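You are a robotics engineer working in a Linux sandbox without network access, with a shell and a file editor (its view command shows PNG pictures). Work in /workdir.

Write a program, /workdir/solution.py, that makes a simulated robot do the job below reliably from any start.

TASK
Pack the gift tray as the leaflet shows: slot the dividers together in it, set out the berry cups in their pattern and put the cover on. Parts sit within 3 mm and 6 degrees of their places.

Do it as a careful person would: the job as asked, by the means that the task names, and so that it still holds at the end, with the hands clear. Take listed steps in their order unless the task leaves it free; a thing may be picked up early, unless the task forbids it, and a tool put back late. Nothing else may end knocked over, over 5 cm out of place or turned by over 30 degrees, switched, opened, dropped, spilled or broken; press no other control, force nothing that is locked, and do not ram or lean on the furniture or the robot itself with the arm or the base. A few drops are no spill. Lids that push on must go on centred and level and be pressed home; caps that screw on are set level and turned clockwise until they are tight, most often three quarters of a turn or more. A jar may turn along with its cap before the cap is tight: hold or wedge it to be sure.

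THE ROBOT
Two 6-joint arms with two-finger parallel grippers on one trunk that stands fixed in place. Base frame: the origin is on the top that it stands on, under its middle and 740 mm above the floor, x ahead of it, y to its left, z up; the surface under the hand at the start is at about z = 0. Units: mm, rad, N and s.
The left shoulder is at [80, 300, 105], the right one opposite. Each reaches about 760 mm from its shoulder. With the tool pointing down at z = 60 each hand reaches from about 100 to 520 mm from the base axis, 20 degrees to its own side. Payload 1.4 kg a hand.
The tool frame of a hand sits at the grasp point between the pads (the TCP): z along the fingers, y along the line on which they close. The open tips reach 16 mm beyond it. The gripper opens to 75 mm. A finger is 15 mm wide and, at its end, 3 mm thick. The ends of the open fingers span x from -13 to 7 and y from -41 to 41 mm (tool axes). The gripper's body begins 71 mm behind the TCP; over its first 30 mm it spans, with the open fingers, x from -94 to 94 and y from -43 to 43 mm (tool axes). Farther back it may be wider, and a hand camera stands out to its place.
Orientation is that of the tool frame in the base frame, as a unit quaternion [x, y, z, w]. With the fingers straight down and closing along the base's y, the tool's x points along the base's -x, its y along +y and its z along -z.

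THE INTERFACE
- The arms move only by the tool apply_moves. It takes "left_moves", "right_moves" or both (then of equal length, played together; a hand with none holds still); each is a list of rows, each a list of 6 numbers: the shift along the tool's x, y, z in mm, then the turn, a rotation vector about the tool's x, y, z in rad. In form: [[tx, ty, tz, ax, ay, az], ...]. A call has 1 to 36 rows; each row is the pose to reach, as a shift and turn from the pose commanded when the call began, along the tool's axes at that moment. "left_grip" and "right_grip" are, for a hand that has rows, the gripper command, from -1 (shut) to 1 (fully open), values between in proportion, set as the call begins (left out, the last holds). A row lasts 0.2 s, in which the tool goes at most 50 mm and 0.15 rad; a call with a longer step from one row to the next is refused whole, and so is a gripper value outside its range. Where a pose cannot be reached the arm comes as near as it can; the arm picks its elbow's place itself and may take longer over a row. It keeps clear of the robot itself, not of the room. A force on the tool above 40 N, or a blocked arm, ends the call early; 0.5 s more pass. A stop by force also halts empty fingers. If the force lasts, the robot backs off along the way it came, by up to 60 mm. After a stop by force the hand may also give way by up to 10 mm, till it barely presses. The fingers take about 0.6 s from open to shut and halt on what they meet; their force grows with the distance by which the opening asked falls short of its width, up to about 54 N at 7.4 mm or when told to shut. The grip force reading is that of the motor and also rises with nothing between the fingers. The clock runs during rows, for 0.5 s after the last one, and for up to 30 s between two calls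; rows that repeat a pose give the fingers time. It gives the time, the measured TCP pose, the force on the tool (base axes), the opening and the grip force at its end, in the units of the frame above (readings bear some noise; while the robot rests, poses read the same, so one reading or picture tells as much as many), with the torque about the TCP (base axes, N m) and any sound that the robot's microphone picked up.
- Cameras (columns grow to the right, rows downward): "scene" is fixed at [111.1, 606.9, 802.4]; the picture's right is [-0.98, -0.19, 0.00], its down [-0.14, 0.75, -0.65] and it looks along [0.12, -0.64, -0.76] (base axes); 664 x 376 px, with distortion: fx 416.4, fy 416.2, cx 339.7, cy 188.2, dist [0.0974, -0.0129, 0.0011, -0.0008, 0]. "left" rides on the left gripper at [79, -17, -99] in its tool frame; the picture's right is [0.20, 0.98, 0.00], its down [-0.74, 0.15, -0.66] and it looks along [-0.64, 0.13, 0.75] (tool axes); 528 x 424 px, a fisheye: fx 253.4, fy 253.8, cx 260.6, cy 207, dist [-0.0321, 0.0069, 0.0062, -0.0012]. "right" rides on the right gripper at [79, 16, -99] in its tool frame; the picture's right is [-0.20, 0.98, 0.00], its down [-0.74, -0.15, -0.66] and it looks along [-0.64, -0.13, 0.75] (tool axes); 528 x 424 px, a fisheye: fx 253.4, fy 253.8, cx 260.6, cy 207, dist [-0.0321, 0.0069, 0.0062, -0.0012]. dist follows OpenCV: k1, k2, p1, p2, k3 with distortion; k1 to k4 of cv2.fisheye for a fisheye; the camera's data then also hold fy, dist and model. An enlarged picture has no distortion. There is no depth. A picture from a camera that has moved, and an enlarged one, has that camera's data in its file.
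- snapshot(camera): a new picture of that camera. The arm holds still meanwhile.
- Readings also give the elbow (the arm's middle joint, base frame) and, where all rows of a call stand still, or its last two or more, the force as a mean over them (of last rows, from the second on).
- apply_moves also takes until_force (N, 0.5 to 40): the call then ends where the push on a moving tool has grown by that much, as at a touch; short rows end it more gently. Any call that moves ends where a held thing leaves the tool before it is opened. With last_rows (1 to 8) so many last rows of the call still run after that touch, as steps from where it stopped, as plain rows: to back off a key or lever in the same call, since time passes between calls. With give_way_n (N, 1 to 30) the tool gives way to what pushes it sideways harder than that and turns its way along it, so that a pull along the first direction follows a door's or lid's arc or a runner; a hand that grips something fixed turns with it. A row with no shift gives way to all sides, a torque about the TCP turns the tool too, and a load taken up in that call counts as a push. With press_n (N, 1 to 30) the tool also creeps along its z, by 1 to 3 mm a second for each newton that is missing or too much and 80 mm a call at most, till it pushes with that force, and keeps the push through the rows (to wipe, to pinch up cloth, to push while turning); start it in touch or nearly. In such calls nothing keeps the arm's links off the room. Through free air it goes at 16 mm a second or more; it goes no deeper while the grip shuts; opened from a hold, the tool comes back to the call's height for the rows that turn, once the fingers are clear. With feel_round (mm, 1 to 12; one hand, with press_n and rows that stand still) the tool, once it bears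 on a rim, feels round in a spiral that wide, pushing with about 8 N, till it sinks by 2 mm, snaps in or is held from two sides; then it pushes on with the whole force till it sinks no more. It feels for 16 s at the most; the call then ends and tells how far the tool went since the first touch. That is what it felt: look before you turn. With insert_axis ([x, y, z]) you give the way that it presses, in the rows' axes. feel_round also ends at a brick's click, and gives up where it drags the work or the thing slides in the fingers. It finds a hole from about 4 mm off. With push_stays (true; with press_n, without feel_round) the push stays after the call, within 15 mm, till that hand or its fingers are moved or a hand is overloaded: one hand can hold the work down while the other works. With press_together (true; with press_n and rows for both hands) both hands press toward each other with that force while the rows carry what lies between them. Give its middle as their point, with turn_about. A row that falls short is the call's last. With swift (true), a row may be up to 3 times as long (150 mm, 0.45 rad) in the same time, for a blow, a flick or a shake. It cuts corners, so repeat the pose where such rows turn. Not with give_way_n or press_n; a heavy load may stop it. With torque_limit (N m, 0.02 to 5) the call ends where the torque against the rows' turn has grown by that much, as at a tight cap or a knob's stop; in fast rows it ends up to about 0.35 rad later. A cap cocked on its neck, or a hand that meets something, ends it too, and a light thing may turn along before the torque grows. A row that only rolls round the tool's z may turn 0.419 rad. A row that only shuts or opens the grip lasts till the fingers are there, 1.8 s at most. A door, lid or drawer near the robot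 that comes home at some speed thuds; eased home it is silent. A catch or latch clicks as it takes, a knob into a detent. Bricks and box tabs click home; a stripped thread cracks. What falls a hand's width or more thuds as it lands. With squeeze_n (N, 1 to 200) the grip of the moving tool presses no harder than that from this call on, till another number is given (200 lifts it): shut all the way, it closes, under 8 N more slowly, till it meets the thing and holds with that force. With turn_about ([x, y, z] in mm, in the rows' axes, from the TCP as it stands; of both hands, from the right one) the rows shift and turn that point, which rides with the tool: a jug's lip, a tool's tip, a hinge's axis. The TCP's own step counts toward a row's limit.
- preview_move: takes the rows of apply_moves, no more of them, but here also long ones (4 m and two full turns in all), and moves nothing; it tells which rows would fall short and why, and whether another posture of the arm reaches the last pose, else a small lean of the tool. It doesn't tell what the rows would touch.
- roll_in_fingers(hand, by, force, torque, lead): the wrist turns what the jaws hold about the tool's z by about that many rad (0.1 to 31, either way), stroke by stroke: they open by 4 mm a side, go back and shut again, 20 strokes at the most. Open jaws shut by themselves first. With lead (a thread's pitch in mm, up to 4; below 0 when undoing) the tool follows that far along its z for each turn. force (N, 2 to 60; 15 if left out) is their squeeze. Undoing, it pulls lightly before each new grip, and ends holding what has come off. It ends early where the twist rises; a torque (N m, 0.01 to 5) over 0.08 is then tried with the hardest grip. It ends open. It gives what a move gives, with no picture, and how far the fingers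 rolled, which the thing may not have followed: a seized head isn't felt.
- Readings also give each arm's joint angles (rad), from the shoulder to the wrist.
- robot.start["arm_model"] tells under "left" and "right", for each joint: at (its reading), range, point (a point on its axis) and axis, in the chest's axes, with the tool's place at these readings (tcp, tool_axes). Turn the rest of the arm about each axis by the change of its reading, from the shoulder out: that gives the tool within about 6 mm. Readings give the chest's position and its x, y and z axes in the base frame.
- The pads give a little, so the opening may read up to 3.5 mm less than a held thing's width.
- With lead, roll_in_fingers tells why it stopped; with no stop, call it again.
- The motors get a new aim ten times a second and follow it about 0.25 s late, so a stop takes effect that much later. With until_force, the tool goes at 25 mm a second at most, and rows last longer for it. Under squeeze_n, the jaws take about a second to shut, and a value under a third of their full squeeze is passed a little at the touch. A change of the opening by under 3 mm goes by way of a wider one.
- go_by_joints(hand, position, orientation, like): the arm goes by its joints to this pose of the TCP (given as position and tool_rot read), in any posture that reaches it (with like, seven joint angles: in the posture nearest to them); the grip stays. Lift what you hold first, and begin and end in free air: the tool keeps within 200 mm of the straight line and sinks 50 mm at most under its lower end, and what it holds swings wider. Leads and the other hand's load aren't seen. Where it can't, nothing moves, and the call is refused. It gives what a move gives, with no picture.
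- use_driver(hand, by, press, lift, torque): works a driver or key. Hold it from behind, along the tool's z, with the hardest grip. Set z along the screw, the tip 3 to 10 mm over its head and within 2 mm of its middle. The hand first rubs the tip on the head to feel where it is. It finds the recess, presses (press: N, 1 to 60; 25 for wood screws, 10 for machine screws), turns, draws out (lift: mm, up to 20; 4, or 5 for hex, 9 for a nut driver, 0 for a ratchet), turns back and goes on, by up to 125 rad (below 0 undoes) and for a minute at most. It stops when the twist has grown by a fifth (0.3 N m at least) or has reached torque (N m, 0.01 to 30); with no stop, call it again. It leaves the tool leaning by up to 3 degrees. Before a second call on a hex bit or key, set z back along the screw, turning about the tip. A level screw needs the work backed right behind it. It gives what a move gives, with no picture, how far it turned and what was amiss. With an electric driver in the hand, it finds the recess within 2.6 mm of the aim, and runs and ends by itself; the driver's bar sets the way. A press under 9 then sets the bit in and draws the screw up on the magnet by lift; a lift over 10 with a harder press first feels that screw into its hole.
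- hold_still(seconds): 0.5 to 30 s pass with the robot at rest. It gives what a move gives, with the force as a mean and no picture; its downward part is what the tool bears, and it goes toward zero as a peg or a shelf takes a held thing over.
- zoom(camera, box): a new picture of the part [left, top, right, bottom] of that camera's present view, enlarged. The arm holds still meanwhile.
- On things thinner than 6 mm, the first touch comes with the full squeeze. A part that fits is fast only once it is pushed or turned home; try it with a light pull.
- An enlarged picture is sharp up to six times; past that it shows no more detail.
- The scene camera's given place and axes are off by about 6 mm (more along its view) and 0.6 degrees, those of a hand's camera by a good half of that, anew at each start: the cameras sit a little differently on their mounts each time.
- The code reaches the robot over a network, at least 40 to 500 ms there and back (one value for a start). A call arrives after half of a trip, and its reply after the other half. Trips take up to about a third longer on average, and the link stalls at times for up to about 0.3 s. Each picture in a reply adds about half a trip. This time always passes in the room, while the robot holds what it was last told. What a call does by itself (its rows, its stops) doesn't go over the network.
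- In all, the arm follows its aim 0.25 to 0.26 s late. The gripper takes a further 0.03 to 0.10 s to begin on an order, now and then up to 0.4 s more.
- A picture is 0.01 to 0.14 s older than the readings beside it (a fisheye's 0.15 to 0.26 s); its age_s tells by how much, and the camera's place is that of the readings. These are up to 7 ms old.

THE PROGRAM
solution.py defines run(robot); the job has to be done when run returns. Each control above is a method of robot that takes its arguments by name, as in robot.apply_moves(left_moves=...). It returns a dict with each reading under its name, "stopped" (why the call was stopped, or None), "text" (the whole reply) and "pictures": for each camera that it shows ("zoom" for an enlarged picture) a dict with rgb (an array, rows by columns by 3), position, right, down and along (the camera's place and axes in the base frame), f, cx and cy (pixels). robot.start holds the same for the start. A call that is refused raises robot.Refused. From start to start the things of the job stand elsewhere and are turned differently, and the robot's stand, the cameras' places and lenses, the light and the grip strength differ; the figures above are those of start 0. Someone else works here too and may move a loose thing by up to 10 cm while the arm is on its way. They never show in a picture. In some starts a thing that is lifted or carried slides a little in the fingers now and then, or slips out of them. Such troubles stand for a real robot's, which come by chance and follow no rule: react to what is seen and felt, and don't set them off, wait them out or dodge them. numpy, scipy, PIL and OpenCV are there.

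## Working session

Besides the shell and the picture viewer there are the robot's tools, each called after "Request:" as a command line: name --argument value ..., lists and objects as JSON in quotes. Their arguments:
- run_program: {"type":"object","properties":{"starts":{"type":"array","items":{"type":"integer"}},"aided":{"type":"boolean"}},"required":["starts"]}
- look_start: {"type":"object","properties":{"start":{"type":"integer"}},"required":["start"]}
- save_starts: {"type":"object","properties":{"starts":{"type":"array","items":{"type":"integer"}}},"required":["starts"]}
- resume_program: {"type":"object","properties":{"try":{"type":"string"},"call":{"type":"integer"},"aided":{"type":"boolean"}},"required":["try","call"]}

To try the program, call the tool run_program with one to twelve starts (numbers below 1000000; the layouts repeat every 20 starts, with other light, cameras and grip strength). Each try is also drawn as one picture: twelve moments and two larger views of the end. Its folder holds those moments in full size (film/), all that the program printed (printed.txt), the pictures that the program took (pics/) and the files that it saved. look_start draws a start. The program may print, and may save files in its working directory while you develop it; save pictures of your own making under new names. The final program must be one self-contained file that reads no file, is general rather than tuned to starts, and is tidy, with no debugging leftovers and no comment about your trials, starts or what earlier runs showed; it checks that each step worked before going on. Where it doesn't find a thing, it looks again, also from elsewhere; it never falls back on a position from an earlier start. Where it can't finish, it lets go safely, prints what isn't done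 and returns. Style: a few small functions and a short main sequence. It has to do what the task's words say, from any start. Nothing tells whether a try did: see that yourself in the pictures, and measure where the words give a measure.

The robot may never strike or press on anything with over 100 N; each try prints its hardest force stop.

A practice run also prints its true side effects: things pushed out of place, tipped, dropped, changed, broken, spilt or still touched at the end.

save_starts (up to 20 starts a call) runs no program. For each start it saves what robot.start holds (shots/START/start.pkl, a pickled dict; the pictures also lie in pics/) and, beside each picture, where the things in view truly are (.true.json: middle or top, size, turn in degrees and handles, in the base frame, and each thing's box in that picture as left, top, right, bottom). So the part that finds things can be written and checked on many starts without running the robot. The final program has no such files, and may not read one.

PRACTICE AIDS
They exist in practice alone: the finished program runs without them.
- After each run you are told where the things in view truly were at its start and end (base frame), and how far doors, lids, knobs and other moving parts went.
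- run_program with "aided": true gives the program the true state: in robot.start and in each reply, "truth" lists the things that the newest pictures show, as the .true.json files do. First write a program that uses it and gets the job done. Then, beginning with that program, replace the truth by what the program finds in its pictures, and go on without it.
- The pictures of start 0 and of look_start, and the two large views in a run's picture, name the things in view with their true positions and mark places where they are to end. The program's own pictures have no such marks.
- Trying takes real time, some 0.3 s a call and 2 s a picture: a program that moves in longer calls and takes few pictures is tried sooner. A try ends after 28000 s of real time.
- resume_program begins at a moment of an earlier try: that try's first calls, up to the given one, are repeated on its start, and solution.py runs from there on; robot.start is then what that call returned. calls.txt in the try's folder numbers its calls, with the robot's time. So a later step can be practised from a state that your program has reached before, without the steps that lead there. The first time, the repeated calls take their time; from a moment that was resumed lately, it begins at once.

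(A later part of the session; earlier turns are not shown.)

```bash
cd /workdir && cat src/a_geometry.py src/b_picture.py
```

```text
"""Packs the berry gift tray: gold dividers, white dividers, berry cups, cover.

Everything is reckoned in the board's frame: origin on the table under the tray's usual place,
x away from the robot, y to its left, z up; mm and rad. The joint readings are some degrees
off, so each picture of a hand camera is matched to the tray and its board, which corrects
a model of the arm. Parts are measured in the same pictures, before, in and after the grip.
"""
import itertools

import cv2
import numpy as np
from numpy.linalg import inv, norm
from scipy.linalg import block_diag
from scipy.spatial.transform import Rotation

# The kit.
BOARD_Z, FLOOR_Z, RIM_Z = 12.0, 17.0, 45.0
BOARD = ((-115, -370, 0), (215, 370, BOARD_Z))
MAT = ((-112, -367.5, 0), (212.5, 367.5, BOARD_Z))
TRAY = [((-97, -97, BOARD_Z), (97, 97, FLOOR_Z)),
        ((-87, -87, FLOOR_Z), (-85, 87, RIM_Z)), ((85, -87, FLOOR_Z), (87, 87, RIM_Z)),
        ((-87, -87, FLOOR_Z), (87, -85, RIM_Z)), ((-87, 85, FLOOR_Z), (87, 87, RIM_Z))]
HOLDERS = [(-75, 255), (-30, 255), (140, 0), (185, 0)]
PITCH = 57.0


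class Failed(Exception):
    """A step that did not work."""


# ---------------------------------------------------------------- geometry

def pose(shift=(0, 0, 0), turn=(0, 0, 0)):
    """4 x 4 transforms from shifts and rotation vectors."""
    shift, turn = np.broadcast_arrays(np.array(shift, float), np.array(turn, float))
    out = np.zeros(shift.shape[:-1] + (4, 4))
    out[..., :3, :3] = Rotation.from_rotvec(turn.reshape(-1, 3).copy()).as_matrix().reshape(out.shape[:-2] + (3, 3))
    out[..., :3, 3], out[..., 3, 3] = shift, 1
    return out


def pose6(x):
    return pose(x[..., :3], x[..., 3:])


def vector6(transform):
    """The inverse of pose6."""
    turn = Rotation.from_matrix(transform[..., :3, :3].reshape(-1, 3, 3)).as_rotvec()
    return np.concatenate([transform[..., :3, 3], turn.reshape(transform.shape[:-2] + (3,))], -1)


def about(axis, degrees):
    return pose(turn=np.radians(degrees) * np.eye(3)["xyz".index(axis)])


def turns(axis, degrees):
    return np.array([about(axis, angle) for angle in degrees])


def pairs(first, second):
    """Every transform of one list followed by every one of another."""
    return (np.array(first)[:, None] @ np.array(second)).reshape(-1, 4, 4)


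def moved(transform, points):
    return np.asarray(points, float) @ transform[..., :3, :3].swapaxes(-1, -2) + transform[..., None, :3, 3]


def unit(v):
    return v / (norm(v, axis=-1, keepdims=True) + 1e-12)


def raised(transform, height):
    return pose((0, 0, height)) @ transform


def gap(goal, now):
    """Shift and turn from one pose to another, in the board's axes."""
    turn = vector6(goal @ inv(now))[..., 3:]
    return np.concatenate([goal[..., :3, 3] - now[..., :3, 3], turn], -1)


def lean(transform):
    """Degrees between the pose's z and the vertical."""
    return np.degrees(np.arccos(np.clip(transform[2, 2], -1, 1)))


def spread(shift, degrees):
    """Covariance of a pose from its standard deviations."""
    return np.diag(np.r_[np.broadcast_to(shift, 3), np.radians(np.broadcast_to(degrees, 3))] ** 2 + 1e-12)


def block(low, high, rounding=0.0, frame=np.eye(4)):
    """A rounded box: its pose, its half size and the radius that is added all round."""
    return frame @ pose(np.add(low, high) / 2), np.subtract(high, low) / 2, rounding


DOWN = about("y", 180)


# ---------------------------------------------------------------- pictures

TEAL, PURPLE, WOOD, WHITE, PINK, DARK, LEAF, RED, RIBBON, BLACK, OTHER = (1 << k for k in range(11))
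GOLD, ANY = WOOD | DARK, (1 << 11) - 1
NO_MATCHES = np.zeros((0, 3)), np.zeros((0, 2)), np.zeros(0), 8


def colour_labels(red, blue, light):
    """One colour bit a pixel, from log(R/G), log(B/G) and the brightness."""
    neutral = (abs(red - 0.02) < 0.14) & (abs(blue + 0.04) < 0.15)
    around = cv2.morphologyEx(cv2.blur(light, (15, 15)), cv2.MORPH_CLOSE, np.ones((121, 121)))
    rules = [(BLACK, (light < 14) | (neutral & (light < 56))),
             (TEAL, (red < -0.13) & (blue > -0.22)),
             (PURPLE, (blue > 0.22) & (red > 0.05) & (blue > red - 0.1)),
             (RIBBON, (red > 0.48) & (blue > 0.08)),
             (RED, red > 0.7),
             (LEAF, (red < 0.03) & (blue < -0.33)),
             (WHITE, neutral),
             (PINK, (red > 0.15) & (blue > -0.1)),
             (DARK, (red > 0.12) & (light < around * np.clip(0.62 + 1.2 * (red + blue), 0.42, 0.8))),
             (WOOD, blue < -0.18)]
    return np.select([rule for _, rule in rules], [label for label, _ in rules], OTHER).astype(np.uint16)


class Picture:
    """A picture with its lens and colour labels. cast sums up the colour of the mat in that camera."""

    def __init__(self, data, cast):
        self.focal = np.array([data["f"], data.get("fy", data["f"])])
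        self.centre = np.array([data["cx"], data["cy"]])
        self.fisheye = data.get("model") == "fisheye"
        self.bend = np.r_[1, data.get("dist", [0, 0])[:4 if self.fisheye else 2]][::-1]
        self.camera = pose(data["position"], Rotation.from_matrix(np.c_[data["right"], data["down"], data["along"]]).as_rotvec())
        self.rgb = cv2.GaussianBlur(data["rgb"].astype(np.float32), (0, 0), 0.6)
        logs, light = np.log(self.rgb + 4), self.rgb.mean(2)
        red, blue = logs[..., 0] - logs[..., 1], logs[..., 2] - logs[..., 1]
        mat = (red < -0.11) & (abs(blue) < 0.2) & (light > 45)
        if mat.sum() > 500:
            cast += mat.sum() * np.array([np.median(red[mat]) + 0.24, np.median(blue[mat]), 1])
        self.labels = colour_labels(red - cast[0] / cast[2], blue - cast[1] / cast[2], light)
        self.hidden = cv2.dilate((cv2.blur(light, (5, 5)) < 5).astype(np.uint8), np.ones((7, 7)))

    def pixels(self, points):
        """Where points, given in the camera's frame, appear."""
        across = np.hypot(points[..., 0], points[..., 1]) + 1e-9
        angle = np.arctan2(across, points[..., 2])
        radius = np.minimum(angle, 1.7) if self.fisheye else np.tan(np.minimum(angle, 1.0))
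        return points[..., :2] * (radius * np.polyval(self.bend, radius ** 2) / across)[..., None] * self.focal + self.centre

    def rays(self, pixels):
        flat = (pixels - self.centre) / self.focal
        radius = bent = norm(flat, axis=-1, keepdims=True)
        for _ in range(6):
            radius = bent / np.polyval(self.bend, radius ** 2)
        angle = radius if self.fisheye else np.arctan(radius)
        return np.concatenate([unit(flat) * np.sin(angle), np.cos(angle)], -1)

    def labels_at(self, pixels):
        """The labels at these pixels; 0 outside the picture and behind the gripper."""
        last = np.array(self.labels.shape[::-1]) - 1
        u, v = np.moveaxis(np.clip(np.rint(pixels), 0, last).astype(int), -1, 0)
        return self.labels[v, u] * (((pixels >= 1) & (pixels < last)).all(-1) & (self.hidden[v, u] == 0))

    def labels_on(self, points):
        return self.labels_at(self.pixels(moved(inv(self.camera), points)))

    def edges(self, pixels, normals, inner, outer, reach, by_light):
        """How far along each normal the colour turns from inner to outer, or NaN."""
        steps = np.arange(-reach - 5, reach + 5.1, 0.5)
        lines = (pixels[:, None] + steps[:, None] * normals[:, None]).astype(np.float32)
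        side = (normals[:, None, ::-1] * (1, -1)).astype(np.float32)
        rgb = sum(cv2.remap(self.rgb, lines + s * side, None, cv2.INTER_LINEAR, borderMode=cv2.BORDER_REPLICATE) for s in (-1, 1)) / 2
        labels, at = self.labels_at(lines), np.arange(10, len(steps) - 10)
        slope = rgb[:, at + 1] - rgb[:, at - 1]
        light = slope @ (0.3, 0.59, 0.11)
        hue = np.hypot(slope[..., 0] - slope[..., 1], slope[..., 2] - slope[..., 1])
        alike = (inner == outer)[:, None]
        strength = np.where(alike, -light, np.hypot(hue, by_light * light))
        before, after = (np.bitwise_or.reduce([labels[:, at + s * k] for k in range(2, 9)]) for s in (-1, 1))
        fits = (before & inner[:, None] > 0) & (after & outer[:, None] > 0) & (labels[:, at - 3] > 0) & (labels[:, at + 3] > 0)
        fits &= alike | (labels[:, at + 7] & inner[:, None] == 0) & (labels[:, at - 4] & outer[:, None] & ~inner[:, None] & (TEAL | PURPLE) == 0)
        peak = (strength >= np.roll(strength, 1, 1)) & (strength >= np.roll(strength, -1, 1)) & (strength > 3)
        score = (fits & peak) * strength * np.exp(-0.5 * (steps[at] / reach) ** 2)
        best, row = score[:, 1:-1].argmax(1) + 1, np.arange(len(pixels))
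        a, b, c = (strength[row, best + k] for k in (-1, 0, 1))
        offset = steps[at[best]] + 0.5 * np.clip((a - c) / (2 * (a - 2 * b + c) - 1e-9), -0.5, 0.5)
        return np.where(score[row, best] > 0, offset, np.nan)


class Outlined:
    """A shape that is matched by the edges along its outline."""

    def matches(self, picture, seen, reach):
        """Its points, directions in the picture and where along these the points were found; and how many were sought."""
        points, normals, inner, outer = self.outline(picture, seen)
        if reach > 3:
            points, normals, inner, outer = (a[inner & outer != PURPLE] for a in (points, normals, inner, outer))
        if len(points) < 8:
            return NO_MATCHES
        pixels = picture.pixels(moved(seen, points))
        places = (pixels * normals).sum(1) + picture.edges(pixels, normals, inner, outer, reach, self.by_light)
        found = ~np.isnan(places)
        return points[found], normals[found], places[found], len(points)


class Boxes(Outlined):
    """A thing made of coloured boxes (low corner, high corner, colour), seen against a background colour."""

    def __init__(self, boxes, background, by_light=0.0, spacing=3.0):
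        self.low, self.high, self.colour = (np.array(column) for column in zip(*boxes))
        self.background, self.by_light = background, by_light
        points, along = [], []
        for low, high, axis in ((*box[:2], axis) for box in boxes for axis in range(3)):
            choices = [(low[k], high[k]) for k in range(3)]
            length = high[axis] - low[axis]
            if length > 8:
                choices[axis] = np.linspace(low[axis] + 3, high[axis] - 3, int(length / spacing))
                points += itertools.product(*choices)
                along += [np.eye(3)[axis]] * (len(points) - len(along))
        self.points, self.along = np.array(points, float), np.array(along)

    def first_hit(self, eye, rays):
        """Distance, colour and whether it is a top face, for each ray."""
        with np.errstate(divide="ignore", invalid="ignore"):
            ends = np.array([(corner - eye) / rays[:, None] for corner in (self.low, self.high)])
        enter, leave = ends.min(0), ends.max(0).min(2)
        distance = np.where((enter.max(2) <= leave) & (leave > 0), enter.max(2), np.inf)
        row, box = np.arange(len(rays)), distance.argmin(1)
        distance, top = distance[row, box], enter[row, box].argmax(1) == 2
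        missed = np.isinf(distance) | (self.colour[box] == TEAL) & ~top
        return distance, np.where(missed, self.background, self.colour[box]), top

    def outline(self, picture, seen):
        """Edge points in view, their normals in the picture and the colours on both sides."""
        eye = inv(seen)[:3, 3]
        keep = picture.labels_at(picture.pixels(moved(seen, self.points))) > 0
        keep[keep] = self.first_hit(eye, unit(self.points[keep] - eye))[0] > norm(self.points[keep] - eye, axis=1) - 0.3
        points = self.points[keep]
        pixels = picture.pixels(moved(seen, points))
        normals = unit(picture.pixels(moved(seen, points + 0.3 * self.along[keep])) - pixels)[:, ::-1] * (1, -1)
        (_, inner, top), (_, outer, outer_top) = (self.first_hit(eye, picture.rays(pixels + s * normals) @ seen[:3, :3]) for s in (-1.2, 1.2))
        flip = np.where(inner == outer, outer_top, inner == self.background)
        keep = (inner != outer) | (inner == PURPLE) & (top != outer_top)
        normals[flip] *= -1
        return points[keep], normals[keep], np.where(flip, outer, inner)[keep], np.where(flip, inner, outer)[keep]


def fit(views, mean, cov, reaches):
    """Finds the parameters, with this prior, at which shapes match pictures. A view is a picture, a shape and a
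    function from parameters to its pose in the camera. Returns them, their covariance and each view's matched share."""
    x, nudges, prior = np.array(mean, float), np.sqrt(np.diag(cov)) * 1e-3, inv(cov)
    for reach in reaches:
        matches = [shape.matches(picture, seen_at(x), reach) for picture, shape, seen_at in views]
        for scale in np.maximum(reach / np.array([2.5, 4, 6]), 0.55):
            trials = x + np.vstack([0 * x, np.diag(nudges)])
            by_view = [(picture.pixels(moved(seen_at(trials), points)) * normals).sum(-1) - places
                       for (picture, _, seen_at), (points, normals, places, _) in zip(views, matches)]
            misses = np.hstack(by_view)
            slopes, weights = ((misses[1:] - misses[0]) / nudges[:, None]).T, 0.25 / (scale ** 2 + misses[0] ** 2)
            information = prior + slopes.T @ (slopes * weights[:, None])
            x = x - np.linalg.solve(information, slopes.T @ (weights * misses[0]) + prior @ (x - mean))
    return x, inv(information), [(abs(misses[0]) < 1.2).sum() / match[3] for misses, match in zip(by_view, matches)]


def fit_pose(picture, shapes, guess, frame, cov, reaches):
    """A thing's pose in the board's frame, from a guess whose covariance is given in another frame; and the matched shares."""
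    before, after = inv(picture.camera) @ frame, inv(frame) @ guess
    x, _, shares = fit([(picture, shape, lambda x: before @ pose6(x) @ after) for shape in shapes], np.zeros(6), cov, reaches)
    return frame @ pose6(x) @ after, shares


LANDMARKS = Boxes([(*MAT, TEAL)] + [((x - 9.3, y + end - 8, BOARD_Z), (x + 9.3, y + end + 8, BOARD_Z + 12), GOLD)
                                    for x, y in HOLDERS for end in (-62, 62)], WOOD)


class Fingertips(Outlined):
    """The outline of both fingertips at an opening, in the tool's frame."""
    by_light = 1.0
    LINES = [((6.8, 1.8, 14), (6.6, 5.6, -6), 16), ((4, 0, 16.2), (-4, 0, 16.1), 5),
             ((-7.3, 0, 14), (-19.9, 0, 0), 10), ((5.2, 1, 16.9), (5.2, 2, 16.9), 4)]

    def __init__(self, width):
        points = np.vstack([np.linspace(a, b, n) for a, b, n in self.LINES])
        ahead = points + np.vstack([np.tile(np.subtract(b, a) * 0.01, (n, 1)) for a, b, n in self.LINES])
        self.points, self.ahead, self.inside = (np.vstack([(p + (0, width / 2, 0)) * (1, s, 1) for s in (-1, 1)])
                                                for p in (points, ahead, np.tile((2.0, 1, 2), (len(points), 1))))

    def outline(self, picture, seen):
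        pixels, ahead, inside = (picture.pixels(moved(seen, p)) for p in (self.points, self.ahead, self.inside))
        normals = unit(ahead - pixels)[:, ::-1] * (1, -1)
        normals *= np.sign(((inside - pixels) * normals).sum(1))[:, None]
        return self.points, normals, np.full(len(pixels), ANY), np.full(len(pixels), ANY)


def hide_gripper(picture, lens, width):
    """Marks the pixels that the fingers and the gripper's body cover."""
    tip = [(6.8, 2, 16), (5, 0, 16.5), (-5.5, 0, 16), (-5.5, 2, 16), (6.8, 7, -14), (-30, 0, -14), (6.8, 0, -14)]
    root = tip[4:] + [(10, 0, -66), (10, 27, -66), (-45, 0, -40), (-45, 12, -40)]
    parts = [(np.array(part) + (0, width / 2, 0)) * (1, s, 1) for part in (tip, root) for s in (-1, 1)]
    parts.append([(12, y, -66) for y in range(-70, 71, 10)] + [(0, -70, -150), (0, 70, -150)])
    for part in parts:
        hull = cv2.convexHull(np.rint(picture.pixels(moved(inv(lens), part))).astype(np.int32))
        cv2.fillConvexPoly(picture.hidden, hull, 1)
        cv2.polylines(picture.hidden, [hull], True, 1, 3)


def plane(xs, ys, z):
    return np.stack(np.meshgrid(xs, ys, [z], indexing="ij"), -1)[:, :, 0].astype(float)


def best_match(grid, maps, pattern, size, yaws):
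    """Slides and turns a pattern (weights for each map, by x and y) over maps of a grid. Returns its best score and pose."""
    steps = np.arange(-size, size + 1) * (grid[0, 1, 1] - grid[0, 0, 1])
    best = (0, None)
    for yaw in yaws:
        x, y, _ = np.moveaxis(plane(steps, steps, 0) @ about("z", yaw)[:3, :3], -1, 0)
        score = sum(cv2.filter2D(seen.astype(np.float32), -1, weights, borderType=cv2.BORDER_CONSTANT) for seen, weights in zip(maps, pattern(x, y)))
        if score.max() > best[0]:
            best = (score.max(), pose(grid.reshape(-1, 3)[score.argmax()] * (1, 1, 0)) @ about("z", yaw))
    return best


def find_tray(pictures):
    """The tray's pose in the base frame, roughly: where a purple square lies on the teal mat."""
    def pattern(x, y):
        tray = np.maximum(abs(x), abs(y)) < 94
        mat = (x > MAT[0][0]) & (x < MAT[1][0]) & (abs(y) < MAT[1][1]) & ~tray
        return 3.0 * tray - mat, mat - 2.0 * tray, -1.0 * (mat | tray)
    grid = plane(range(-150, 750, 6), range(-900, 900, 6), 22)
    labels = np.array([p.labels_on(grid) for p in pictures])
    score, place = best_match(grid, [(labels == colour).any(0) for colour in (PURPLE, TEAL, WOOD)], pattern, 75, range(-30, 31, 3))
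    return place if score > 1200 else None
```

```bash
cd /workdir && cat src/c_arm.py src/d_parts.py
```

```text
# ---------------------------------------------------------------- arms

JOINTS = [0, 1, 3, 4, 5, 6]
FRICTION = np.array([5, 12, 10, 8, 7, 8]) / 1000
STAND, OFFSET, SAG, PLAY, LOCAL, TOOL = (slice(k, k + 6) for k in range(0, 36, 6))
DOUBT = np.concatenate([(25, 25, 3, 0.01, 0.01, 0.06), [0.05] * 6, [0.02] * 6, [0.002] * 6, [0.002] * 6, [1.5] * 3, [0.005] * 3])


class Arm:
    """One arm: its corrected kinematics, its camera and its moves."""

    def __init__(self, robot, side, stand):
        self.robot, self.side, self.stand = robot, side, stand
        model = {key: np.array(value, float) for key, value in robot.start["arm_model"][side].items()}
        chest = robot.start["chest position"]
        self.zero, self.limits = model["at"][JOINTS], model["range"][JOINTS].T + [[0.04], [-0.04]]
        self.axes, self.pivots = unit(model["axis"][JOINTS]), model["point"][JOINTS] + chest
        self.twists = np.zeros((6, 4, 4))
        self.twists[:, :3, :3], self.twists[:, :3, 3] = np.cross(np.eye(3), self.axes[:, None]), np.cross(self.pivots, self.axes)
        self.end = pose(model["tcp"] + chest, Rotation.from_matrix(model["tool_axes"].T).as_rotvec())
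        self.errors, self.cov = np.zeros(36), np.diag(DOUBT ** 2)
        self.lag = np.array([-FRICTION, FRICTION])
        self.joints, self.slack = self.zero, np.zeros(6)
        self.aim = self.partner = self.load = None
        self.note(robot.start)
        self.cast = np.array([0, 0, 100.0])
        picture = Picture(robot.start["pictures"][side], self.cast)
        self.lens = inv(self.reading) @ picture.camera
        self.find_fingertips(picture, spread(3.5, 0.35), (18, 10, 6, 3, 2))

    def find_fingertips(self, picture, cov, reaches):
        """Corrects the camera's place on the gripper."""
        x, _, shares = fit([(picture, Fingertips(self.width), lambda x: inv(self.lens @ pose6(x)))], np.zeros(6), cov, reaches)
        if shares[0] > 0.6:
            self.lens = self.lens @ pose6(x)

    def chain(self, joints):
        """The tool, the joints' axes and their pivots in the base frame, as the readings have it."""
        turns = (joints - self.zero)[..., None, None]
        steps = np.eye(4) + np.sin(turns) * self.twists + (1 - np.cos(turns)) * (self.twists @ self.twists)
        links = np.stack(list(itertools.accumulate(np.moveaxis(steps, -3, 0), np.matmul)), -3)
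        axes, pivots = (np.einsum("...kij,kj->...ki", links[..., :3, :3], v) for v in (self.axes, self.pivots))
        return links[..., 5, :, :] @ self.end, axes, pivots + links[..., :3, 3]

    def truly(self, joints, errors=None):
        """The same in the board's frame, as they truly lie."""
        errors = self.errors if errors is None else errors
        tool, axes, pivots = self.chain(joints)
        lever = (tool[..., :3, 3] - 110 * tool[..., :3, 2])[..., None, :] - pivots
        weight = np.cross(axes, lever)[..., 2] / 300
        tool, axes, pivots = self.chain(joints + errors[..., OFFSET] + errors[..., LOCAL]
                                        + errors[..., SAG] * weight + errors[..., PLAY] * self.slack)
        stand = pose6(errors[..., STAND]) @ self.stand
        return stand @ tool @ pose6(errors[..., TOOL]), axes @ stand[..., :3, :3].swapaxes(-1, -2), moved(stand, pivots)

    @property
    def tool(self):
        return self.truly(self.joints)[0]

    def shoulder(self):
        return self.truly(self.joints)[2][0]

    def solve(self, goals, seed=None):
        """Postures that bring the tool to these poses, and how far each falls short. The turn gives way first."""
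        if seed is None:
            x, y, _ = (moved(inv(self.stand), goals[:, :3, 3]) - self.pivots[0]).T
            seed = np.c_[np.arctan2(y, x) * self.axes[0, 2], np.tile((0.4, 1.2, 1.2, np.pi / 2, 0), (len(goals), 1))]
        joints, weights = seed + np.zeros((len(goals), 6)), np.repeat([1, 60], 3)
        for _ in range(14):
            tool, axes, pivots = self.truly(joints)
            miss = gap(goals, tool) * weights
            if abs(miss).max() < 0.02:
                break
            slopes = np.concatenate([np.cross(axes, tool[:, None, :3, 3] - pivots), axes], -1) * weights
            for _ in range(2):
                step = np.linalg.solve(slopes @ slopes.swapaxes(1, 2) + 20 * np.eye(6), slopes @ miss[..., None])[..., 0]
                slopes[(joints <= self.limits[0]) & (step < 0) | (joints >= self.limits[1]) & (step > 0)] = 0
            joints = np.clip(joints + step / np.maximum(1, abs(step).max(1, keepdims=True) / 0.5), *self.limits)
        return joints, norm(miss, axis=1)

    def note(self, reply):
        """Takes in the readings of a reply."""
        joints = np.array(reply[self.side + "_joint angles"])[JOINTS]
        change, self.joints = joints - self.joints, joints
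        self.slack = np.clip(self.slack + change / 0.003, -1, 1)
        keep = np.ones(36)
        keep[LOCAL] = np.exp(-abs(change) / 0.5 - 0.01)
        self.errors = self.errors * keep
        self.cov = self.cov * np.outer(keep, keep) + np.diag(DOUBT ** 2 * (1 - keep ** 2))
        self.width = reply[self.side + "_width"]
        self.reading = pose(reply[self.side + "_position"], Rotation.from_quat(reply[self.side + "_tool_rot"]).as_rotvec())

    def look(self, tray):
        """Takes a picture, and corrects the arm's model and the tray's place by the board and the tray in it."""
        picture = Picture(self.robot.snapshot(camera=self.side)["pictures"][self.side], self.cast)
        hide_gripper(picture, self.lens, self.width)

        def board_seen(x):
            return inv(self.truly(self.joints, x[..., :36])[0] @ self.lens)
        views = [(picture, LANDMARKS, board_seen), (picture, tray.shapes[0], lambda x: board_seen(x) @ tray.place @ pose6(x[..., 36:]))]
        mean, doubt = np.r_[self.errors, np.zeros(6)], block_diag(self.cov, tray.DRIFT)
        for reaches in ((6, 3, 2), (20, 12, 6, 3, 2), (60, 40, 20, 12, 6, 3, 2))[int(self.cov[0, 0] == DOUBT[0] ** 2) * 2:]:
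            x, cov, picture.shares = fit(views, mean, doubt, reaches)
            if sum(picture.shares) > 0.35 * np.count_nonzero(picture.shares) > 0 and (x - mean) @ np.linalg.solve(doubt, x - mean) < 70:
                self.errors, self.cov, tray.place = x[:36], cov[:36, :36], tray.place @ pose6(x[36:])
                break
        else:
            picture.shares = [0, 0]
        picture.camera = self.tool @ self.lens
        return picture

    def play(self, rows, **options):
        """Sends rows in calls of at most 36. Tells whether they all ran."""
        if self.aim is None:
            self.aim, here = self.joints, self.chain(self.joints)[0]
            self.robot.go_by_joints(hand=self.side, position=here[:3, 3].tolist(),
                                    orientation=Rotation.from_matrix(here[:3, :3]).as_quat().tolist())
        aims = self.paced([self.aim, *rows], 48, 0.145)
        for first in range(0, len(aims), 36):
            batch = np.array(aims[first:first + 36])
            moves = vector6(inv(self.chain(self.aim)[0]) @ self.chain(batch)[0])
            reply = self.robot.apply_moves(**{self.side + "_moves": moves.tolist()}, **options)
            self.note(reply)
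            self.aim = batch[-1]
            if reply["stopped"] or "out of reach" in reply["text"]:
                self.aim = self.partner.aim = None
                return False
        return True

    def paced(self, postures, step, turn):
        """The way through these postures in rows of at most this step and turn."""
        rows = []
        for a, b in zip(postures, postures[1:]):
            tools = self.chain(np.linspace(a, b, 9))[0]
            strides = 8 * norm(gap(tools[1:], tools[:-1]).reshape(8, 2, 3), axis=2) / (step, turn)
            rows += list(np.linspace(a, b, int(strides.max()) + 2)[1:])
        return rows

    def follow(self, postures, step=35):
        """Moves through postures. The aim leads each joint by its friction, and lets that lead go at the end."""
        start, reached, lead, rows = self.joints, self.joints, self.lag.mean(0), []
        for row in self.paced([start, *postures], step, 0.12):
            moving = abs(row - reached) > 0.0012
            lead = np.where(moving, np.where(row > reached, self.lag[1], self.lag[0]), lead)
            reached = np.where(moving, row, reached)
            rows.append(reached + lead)
        return self.play([*rows, rows[-1], reached + self.lag.mean(0)])

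    def glide(self, goal, step=10):
        """Moves the tool along a straight line."""
        start = self.tool
        shift, turn = gap(goal, start).reshape(2, 3)
        shares = np.linspace(0, 1, int(max(norm(shift) / step, norm(turn) / 0.06)) + 2)[1:, None]
        line = pose(start[:3, 3] + shares * shift, shares * turn) @ pose(turn=vector6(start)[3:])
        return self.follow(self.solve(line, self.joints)[0])

    def off_by(self, goal, lever):
        """How far the tool is from a pose; turns count by this lever."""
        return norm(gap(goal, self.tool) * (1, 1, 0.5, lever / 2, lever / 2, lever))

    def settle(self, goal, within, lever=40):
        """Glides to a pose and trims till the tool is there. Tells whether it got near."""
        for trim in range(5):
            miss = self.off_by(goal, lever)
            if miss < within or miss > 6 and trim > 1 or not self.glide(goal):
                break
        return self.off_by(goal, lever) < within + 2.5

    def grip(self, width, squeeze=200):
        rest = self.joints if self.aim is None else self.aim
        self.play([rest], **{self.side + "_grip": float(np.clip(width / 37.5 - 1, -1, 1)), "squeeze_n": squeeze})


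# ---------------------------------------------------------------- finding the parts

COMPASS = np.stack([np.cos(np.arange(48) * np.pi / 24), np.sin(np.arange(48) * np.pi / 24)], -1)
BERRY_Z, STEM_Z, COVER_TOP = 35.0, 48.5, 65.0


def ground(x, y):
    """The height of what a thing stands on there."""
    on_board = (x > BOARD[0][0]) & (x < BOARD[1][0]) & (abs(y) < BOARD[1][1])
    return np.where(np.maximum(abs(x), abs(y)) < 87, FLOOR_Z, on_board * BOARD_Z)


class Stem:
    """The red spot among a berry's leaves."""

    def find(self, picture, seen):
        """Its pixel, near where it is expected, or None."""
        point = moved(seen, [(0, 0, STEM_Z)])[0]
        around = plane(np.arange(-24, 24.1, 0.5), np.arange(-24, 24.1, 0.5), 0)[..., :2]
        pixels = (picture.pixels(point) + around * picture.focal[0] / norm(point)).astype(np.float32)
        logs, labels = np.log(cv2.remap(picture.rgb, pixels, None, cv2.INTER_CUBIC).clip(0) + 4), picture.labels_at(pixels)
        red, leaves = logs[..., 0] - logs[..., 1], (labels == LEAF).astype(np.float32)
        spot = cv2.GaussianBlur(red, (0, 0), 2.4) - cv2.GaussianBlur(red, (0, 0), 8)
        score = spot * (labels > 0) * (norm(around, axis=-1) < 14) * np.minimum(cv2.GaussianBlur(leaves, (0, 0), 12) / 0.08, 1)
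        peak = np.unravel_index(score.argmax(), score.shape)
        weights = np.maximum(spot - spot[peak] / 2, 0) * (norm(around - around[peak], axis=-1) < 5)
        return np.tensordot(weights, pixels, 2) / weights.sum() if score[peak] > 0.15 else None

    def matches(self, picture, seen, reach):
        pixel = self.find(picture, seen)
        return NO_MATCHES if pixel is None else (np.tile((0, 0, STEM_Z), (60, 1)), np.tile(np.eye(2), (30, 1)), np.tile(pixel, 30), 60)


class CupShape(Outlined):
    """A paper cup and its berry: two convex bodies, given by the heights and radii of rings."""
    by_light = 0.5
    RINGS = [[(0, 15.8), (4, 16.7), (9, 17.8), (13, 18.7), (18, 19.8), (22, 20.7)],
             [(22, 16.1), (28, 17.5), (35, 18.1), (41, 17.5), (44.5, 15), (47, 9.5)]]
    POINTS = np.array([[(*r * way, h) for h, r in body for way in COMPASS] for body in RINGS])

    def __init__(self, colour):
        self.colour = colour

    def extents(self, picture, seen):
        """For each body, point and direction in the picture: how far out the point lies."""
        return picture.pixels(moved(seen, self.POINTS)) @ COMPASS.T

    def outline(self, picture, seen):
        extents = self.extents(picture, seen)
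        body, way = np.nonzero(extents.max(1) > extents.max(1)[::-1] - 1)
        points = self.POINTS[body, extents.argmax(1)[body, way]]
        keep = picture.labels_at(picture.pixels(moved(seen, points))) > 0
        return points[keep], COMPASS[way[keep]], np.full(keep.sum(), self.colour), np.full(keep.sum(), TEAL | WOOD)

    def match(self, picture, place):
        """How well the colours bear out a cup in this pose, and the picture's weight."""
        seen = inv(picture.camera) @ place
        middle, calyx = moved(seen, [(0, 0, 22), (0, 0, STEM_Z)])
        scale = picture.focal[0] / norm(middle)
        pixels = picture.pixels(middle) + plane(range(-38, 39, 2), range(-38, 39, 2), 0).reshape(-1, 3)[:, :2] * scale
        labels = picture.labels_at(pixels)
        inside = ((pixels @ COMPASS.T)[:, None] <= self.extents(picture, seen).max(1)).all(2).any(1)
        leafy = norm(pixels - picture.pixels(calyx), axis=1) < 13 * scale
        ours, leaves = (labels & self.colour > 0) | (labels & (LEAF | RED) > 0) & leafy, labels == LEAF
        overlap = (ours & inside).sum() / (((ours | inside) & (labels > 0) & ~(leafy & ~ours)).sum() + 1)
        facing = np.clip(-seen[:3, 2] @ unit(calyx), 0, 0.5)
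        return (overlap + ((leaves & leafy).sum() - (leaves & inside & ~leafy).sum() - 25 * facing * (labels[leafy] > 0).mean()).clip(-15, 15) / 100,
                (labels[inside] > 0).mean() ** 4 * scale ** 2)


def cup_poses(x, y):
    """How a cup with its middle over this spot may rest: upright, or on its side in any direction."""
    level = pose((x, y, ground(x, y)))
    return [level] + [level @ about("z", yaw) @ pose((0, 0, 20)) @ about("y", tilt) @ pose((0, 0, -22))
                      for tilt in (100, 78) for yaw in range(0, 360, 30)]


def measure_cup(pictures, cup, guesses):
    """The best of these poses after fitting each to the nearest clear picture: its match by colour and by stem, and the pose."""
    shape = cup.shapes[0]
    views = sorted(pictures, key=lambda picture: -shape.match(picture, guesses[0])[1])[:3]
    results = []
    for guess in guesses:
        cov = spread((8, 8, 0.1), 0.03 if lean(guess) < 5 else (0.5, 0.5, 15))
        place, shares = fit_pose(views[0], cup.shapes, guess, pose(moved(guess, [(0, 0, 22)])[0]), cov, (12, 6, 3, 2))
        scores, weights = np.array([shape.match(picture, place) for picture in views]).T
        results.append((scores @ weights / (weights.sum() + 0.1), shares[1], place))
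    return max(results, key=lambda result: result[0] + 0.1 * result[1])


def cup_spots(pictures, colour):
    """Spots of a cup's size and colour, best first."""
    grid = plane(range(-240, 340, 4), range(-560, 600, 4), 22)
    grid[..., 2] += ground(grid[..., 0], grid[..., 1])
    votes, weight = np.zeros(grid.shape[:2]), 0.15
    for picture in pictures:
        seen = moved(inv(picture.camera), grid)
        pixels, scale = picture.pixels(seen), picture.focal[0] / norm(seen, axis=-1)
        sums = cv2.integral((picture.labels & colour > 0) * np.uint8(1) | (picture.labels == LEAF))
        shares = []
        for half in (13, 42):
            (u0, v0), (u1, v1) = (np.moveaxis(np.clip(pixels + s * (half * scale[..., None] + 1), 0, picture.labels.shape[::-1]), -1, 0).astype(int) for s in (-1, 1))
            shares.append((sums[v1, u1] - sums[v0, u1] - sums[v1, u0] + sums[v0, u0]) / np.maximum((u1 - u0) * (v1 - v0), 1))
        trust = (picture.labels_at(pixels) > 0) * scale ** 3
        votes, weight = votes + trust * (shares[0] - shares[1]), weight + trust
    votes = cv2.blur(votes / weight, (3, 3))
    peaks = (votes == cv2.dilate(votes, np.ones((15, 15)))) & (votes > 0.2)
    return grid[peaks][np.argsort(-votes[peaks])]


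RIBBONS = Boxes([((-92, -8, COVER_TOP - 0.3), (92, 8, COVER_TOP), RIBBON), ((-8, -92, COVER_TOP - 0.3), (8, 92, COVER_TOP), RIBBON)],
                ANY & ~RIBBON & ~PINK)


def cover_spot(pictures):
    """The cover's pose, roughly: where the ribbon crosses."""
    def pattern(x, y):
        across, along = np.minimum(abs(x), abs(y)), np.maximum(abs(x), abs(y))
        return [(along < 92) * np.where(across < 9, 1.0, np.where(across < 30, -0.3, 0.0))]
    grid = plane(range(-250, 420, 3), range(-600, 600, 3), BOARD_Z + COVER_TOP)
    labels = np.array([p.labels_on(grid) for p in pictures])
    trust = (labels > 0) * np.array([(200 / norm(grid - p.camera[:3, 3], axis=-1)) ** 3 for p in pictures])
    score, place = best_match(grid, [((labels == RIBBON) * trust).sum(0) / (trust.sum(0) + 0.02)], pattern, 45, range(0, 90, 4))
    return raised(place, BOARD_Z) if score > 150 else None


class Part:
    """A part and where it is believed to be; its frame is at the middle of its underside.

    BULK: blocks that fill it. TURNS: the turns that leave it the same. GRASPS: tool poses that grip it.
    WIDTHS: the opening to approach with, the least and most when held, and the opening to let go with.
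    STAGES: heights above its place where it is lined up, and how closely. TOLERANCE: how far off it may end.
    DRIFT, SLIP: how it may lie differently, and sit differently in the fingers. SURE: a match that leaves no doubt.
    """
    SURE = 0.4

    def __init__(self, name, shapes, place):
        self.name, self.shapes, self.place = name, shapes, place
        self.in_hand, self.lost, self.packed = None, place is None, False

    def blocks(self):
        return [] if self.place is None else [(self.place @ frame, half, rounding) for frame, half, rounding in self.BULK]

    def balls(self, place):
        """Balls (x, y, z, radius) that fill it in this pose."""
        return np.array([(*point, rounding) for frame, half, rounding in self.BULK for point in moved(
            place @ frame, list(itertools.product(*(np.linspace(-h, h, int(h / 15) + 1 + (h > 0)) for h in half))))])

    def goal_costs(self, goals):
        return np.zeros(len(goals))

    def grasp_costs(self):
        return np.zeros(len(self.GRASPS))

    def fitted(self, picture):
        """Its pose as a picture has it, and how well that matches."""
        place, shares = fit_pose(picture, self.shapes, self.place, self.place, self.DRIFT, (10, 6, 3, 2))
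        return place, shares[0]

    def measure(self, picture, least=1.0):
        """Corrects its place by a picture. Tells whether it matches by at least this part of a sure match."""
        place, match = self.fitted(picture)
        if match > self.SURE:
            self.place = place
        return match > least * self.SURE

    def measure_in_hand(self, picture, tool):
        """Corrects how it sits in the fingers."""
        pads, results = tool @ pose((0, 0, 8)), []
        for slip in [np.eye(4), pose((0, 0, 10)), *turns("y", (-15, 15, -35, 35))]:
            guess = pads @ slip @ inv(pads) @ tool @ self.in_hand
            results.append(fit_pose(picture, self.shapes[-1:], guess, pads, self.SLIP, (20, 10, 6, 3, 2)))
            if results[-1][1][0] > 0.5:
                break
        place, shares = max(results, key=lambda result: result[1][0])
        if shares[0] > 0.35:
            self.in_hand = inv(tool) @ place
        self.place = tool @ self.in_hand

    def miss(self, goal):
        """How far it is from a pose; 1 is as far as is tolerated."""
        return norm(vector6(inv(goal @ self.TURNS) @ self.place) / self.TOLERANCE, axis=1).min()


class Tray(Part):
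    BULK, DRIFT = [block(*box) for box in TRAY], spread((0.6, 0.6, 0.01), (0.003, 0.003, 0.25))

    def __init__(self):
        super().__init__("tray", [Boxes([(*box, PURPLE) for box in TRAY], TEAL | WOOD)], np.eye(4))

    def holds(self, part):
        return part.place is not None and part.in_hand is None and abs((inv(self.place) @ part.place)[:2, 3]).max() < 80


class Strip(Part):
    BULK, TURNS = [block((-83, 0, 1), (83, 0, 27), 1)], turns("z", (0, 180))
    GRASPS = pairs([pose((x, 0, z)) for x in (-35, -20, -8, 4, 20, 35) for z in (21, 24)], DOWN @ turns("y", (-15, 0)) @ pose((0, 0, -10)))
    WIDTHS, SQUEEZE, HOVER, STAGES, LEVER = (9, 0.5, 3, 9), 25, 35, [(32, 1.2)], 85
    TOLERANCE = (10, 2.2, 2.5, 0.1, 0.035, 0.03)
    DRIFT, SLIP = spread((1.5, 1.5, 1.0), (0.6, 0.7, 1.5)), spread((3, 0.3, 2), (0.3, 3, 0.4))

    def __init__(self, name, colour, holder):
        self.holder = pose((*holder, BOARD_Z)) @ about("z", 90)
        super().__init__(name, [Boxes([((-84, -1, 0), (84, 1, 28), colour | PINK)], TEAL | PURPLE, 0.3)], self.holder)

    def grasp_costs(self):
        return abs(self.GRASPS[:, 0, 3] + 8) / 8 + self.GRASPS[:, 2, 3] / 3


class Cup(Part):
    BULK, TURNS = [block((0, 0, 20), (0, 0, 31), 20)], turns("z", range(0, 360, 15))
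    GRASPS = pose((0, 0, BERRY_Z)) @ DOWN @ turns("y", range(-110, 111, 10)) @ pose((0, 0, -7))
    WIDTHS, SQUEEZE, HOVER, STAGES, LEVER = (58, 30, 43, 46), 10, 52, [(52, 5), (5, 1.3)], 30
    TOLERANCE = (2, 2, 4, 0.08, 0.08, 10)
    SURE, SLIP = 0.6, spread((0.7, 0.5, 1.5), (0.3, 1.5, 0.3))

    def __init__(self, name, colour):
        super().__init__(name, [CupShape(colour), Stem()], None)

    def fitted(self, picture):
        by_colour, by_stem, place = measure_cup([picture], self, [self.place])
        return place, max(by_colour, by_stem)

    def goal_costs(self, goals):
        return 150 * np.maximum(1 - goals[:, 2, 2], 0) * (goals[:, 2, 2] > 0.5)


class Cover(Part):
    BULK, TURNS = [block((-92, -92, 0), (92, 92, COVER_TOP)), block((0, 0, 70), (0, 0, 70), 20)], turns("z", range(0, 360, 90))
    GRASPS = pairs(turns("z", range(0, 360, 30)), pose((0, 0, COVER_TOP + 10)) @ DOWN @ turns("y", (-30, -15, 0)) @ pose((0, 0, -10)))
    WIDTHS, SQUEEZE, HOVER, STAGES, LEVER = (60, 22, 44, 56), 30, 57, [(57, 4), (34, 1.5), (6, 1.5)], 90
    TOLERANCE = (2.2, 2.2, 4, 0.04, 0.04, 0.05)
    DRIFT, SLIP = spread((6, 6, 1), (2, 2, 4)), spread((3, 1, 3), (2, 4, 3))

    def __init__(self):
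        super().__init__("cover", [RIBBONS], None)
```

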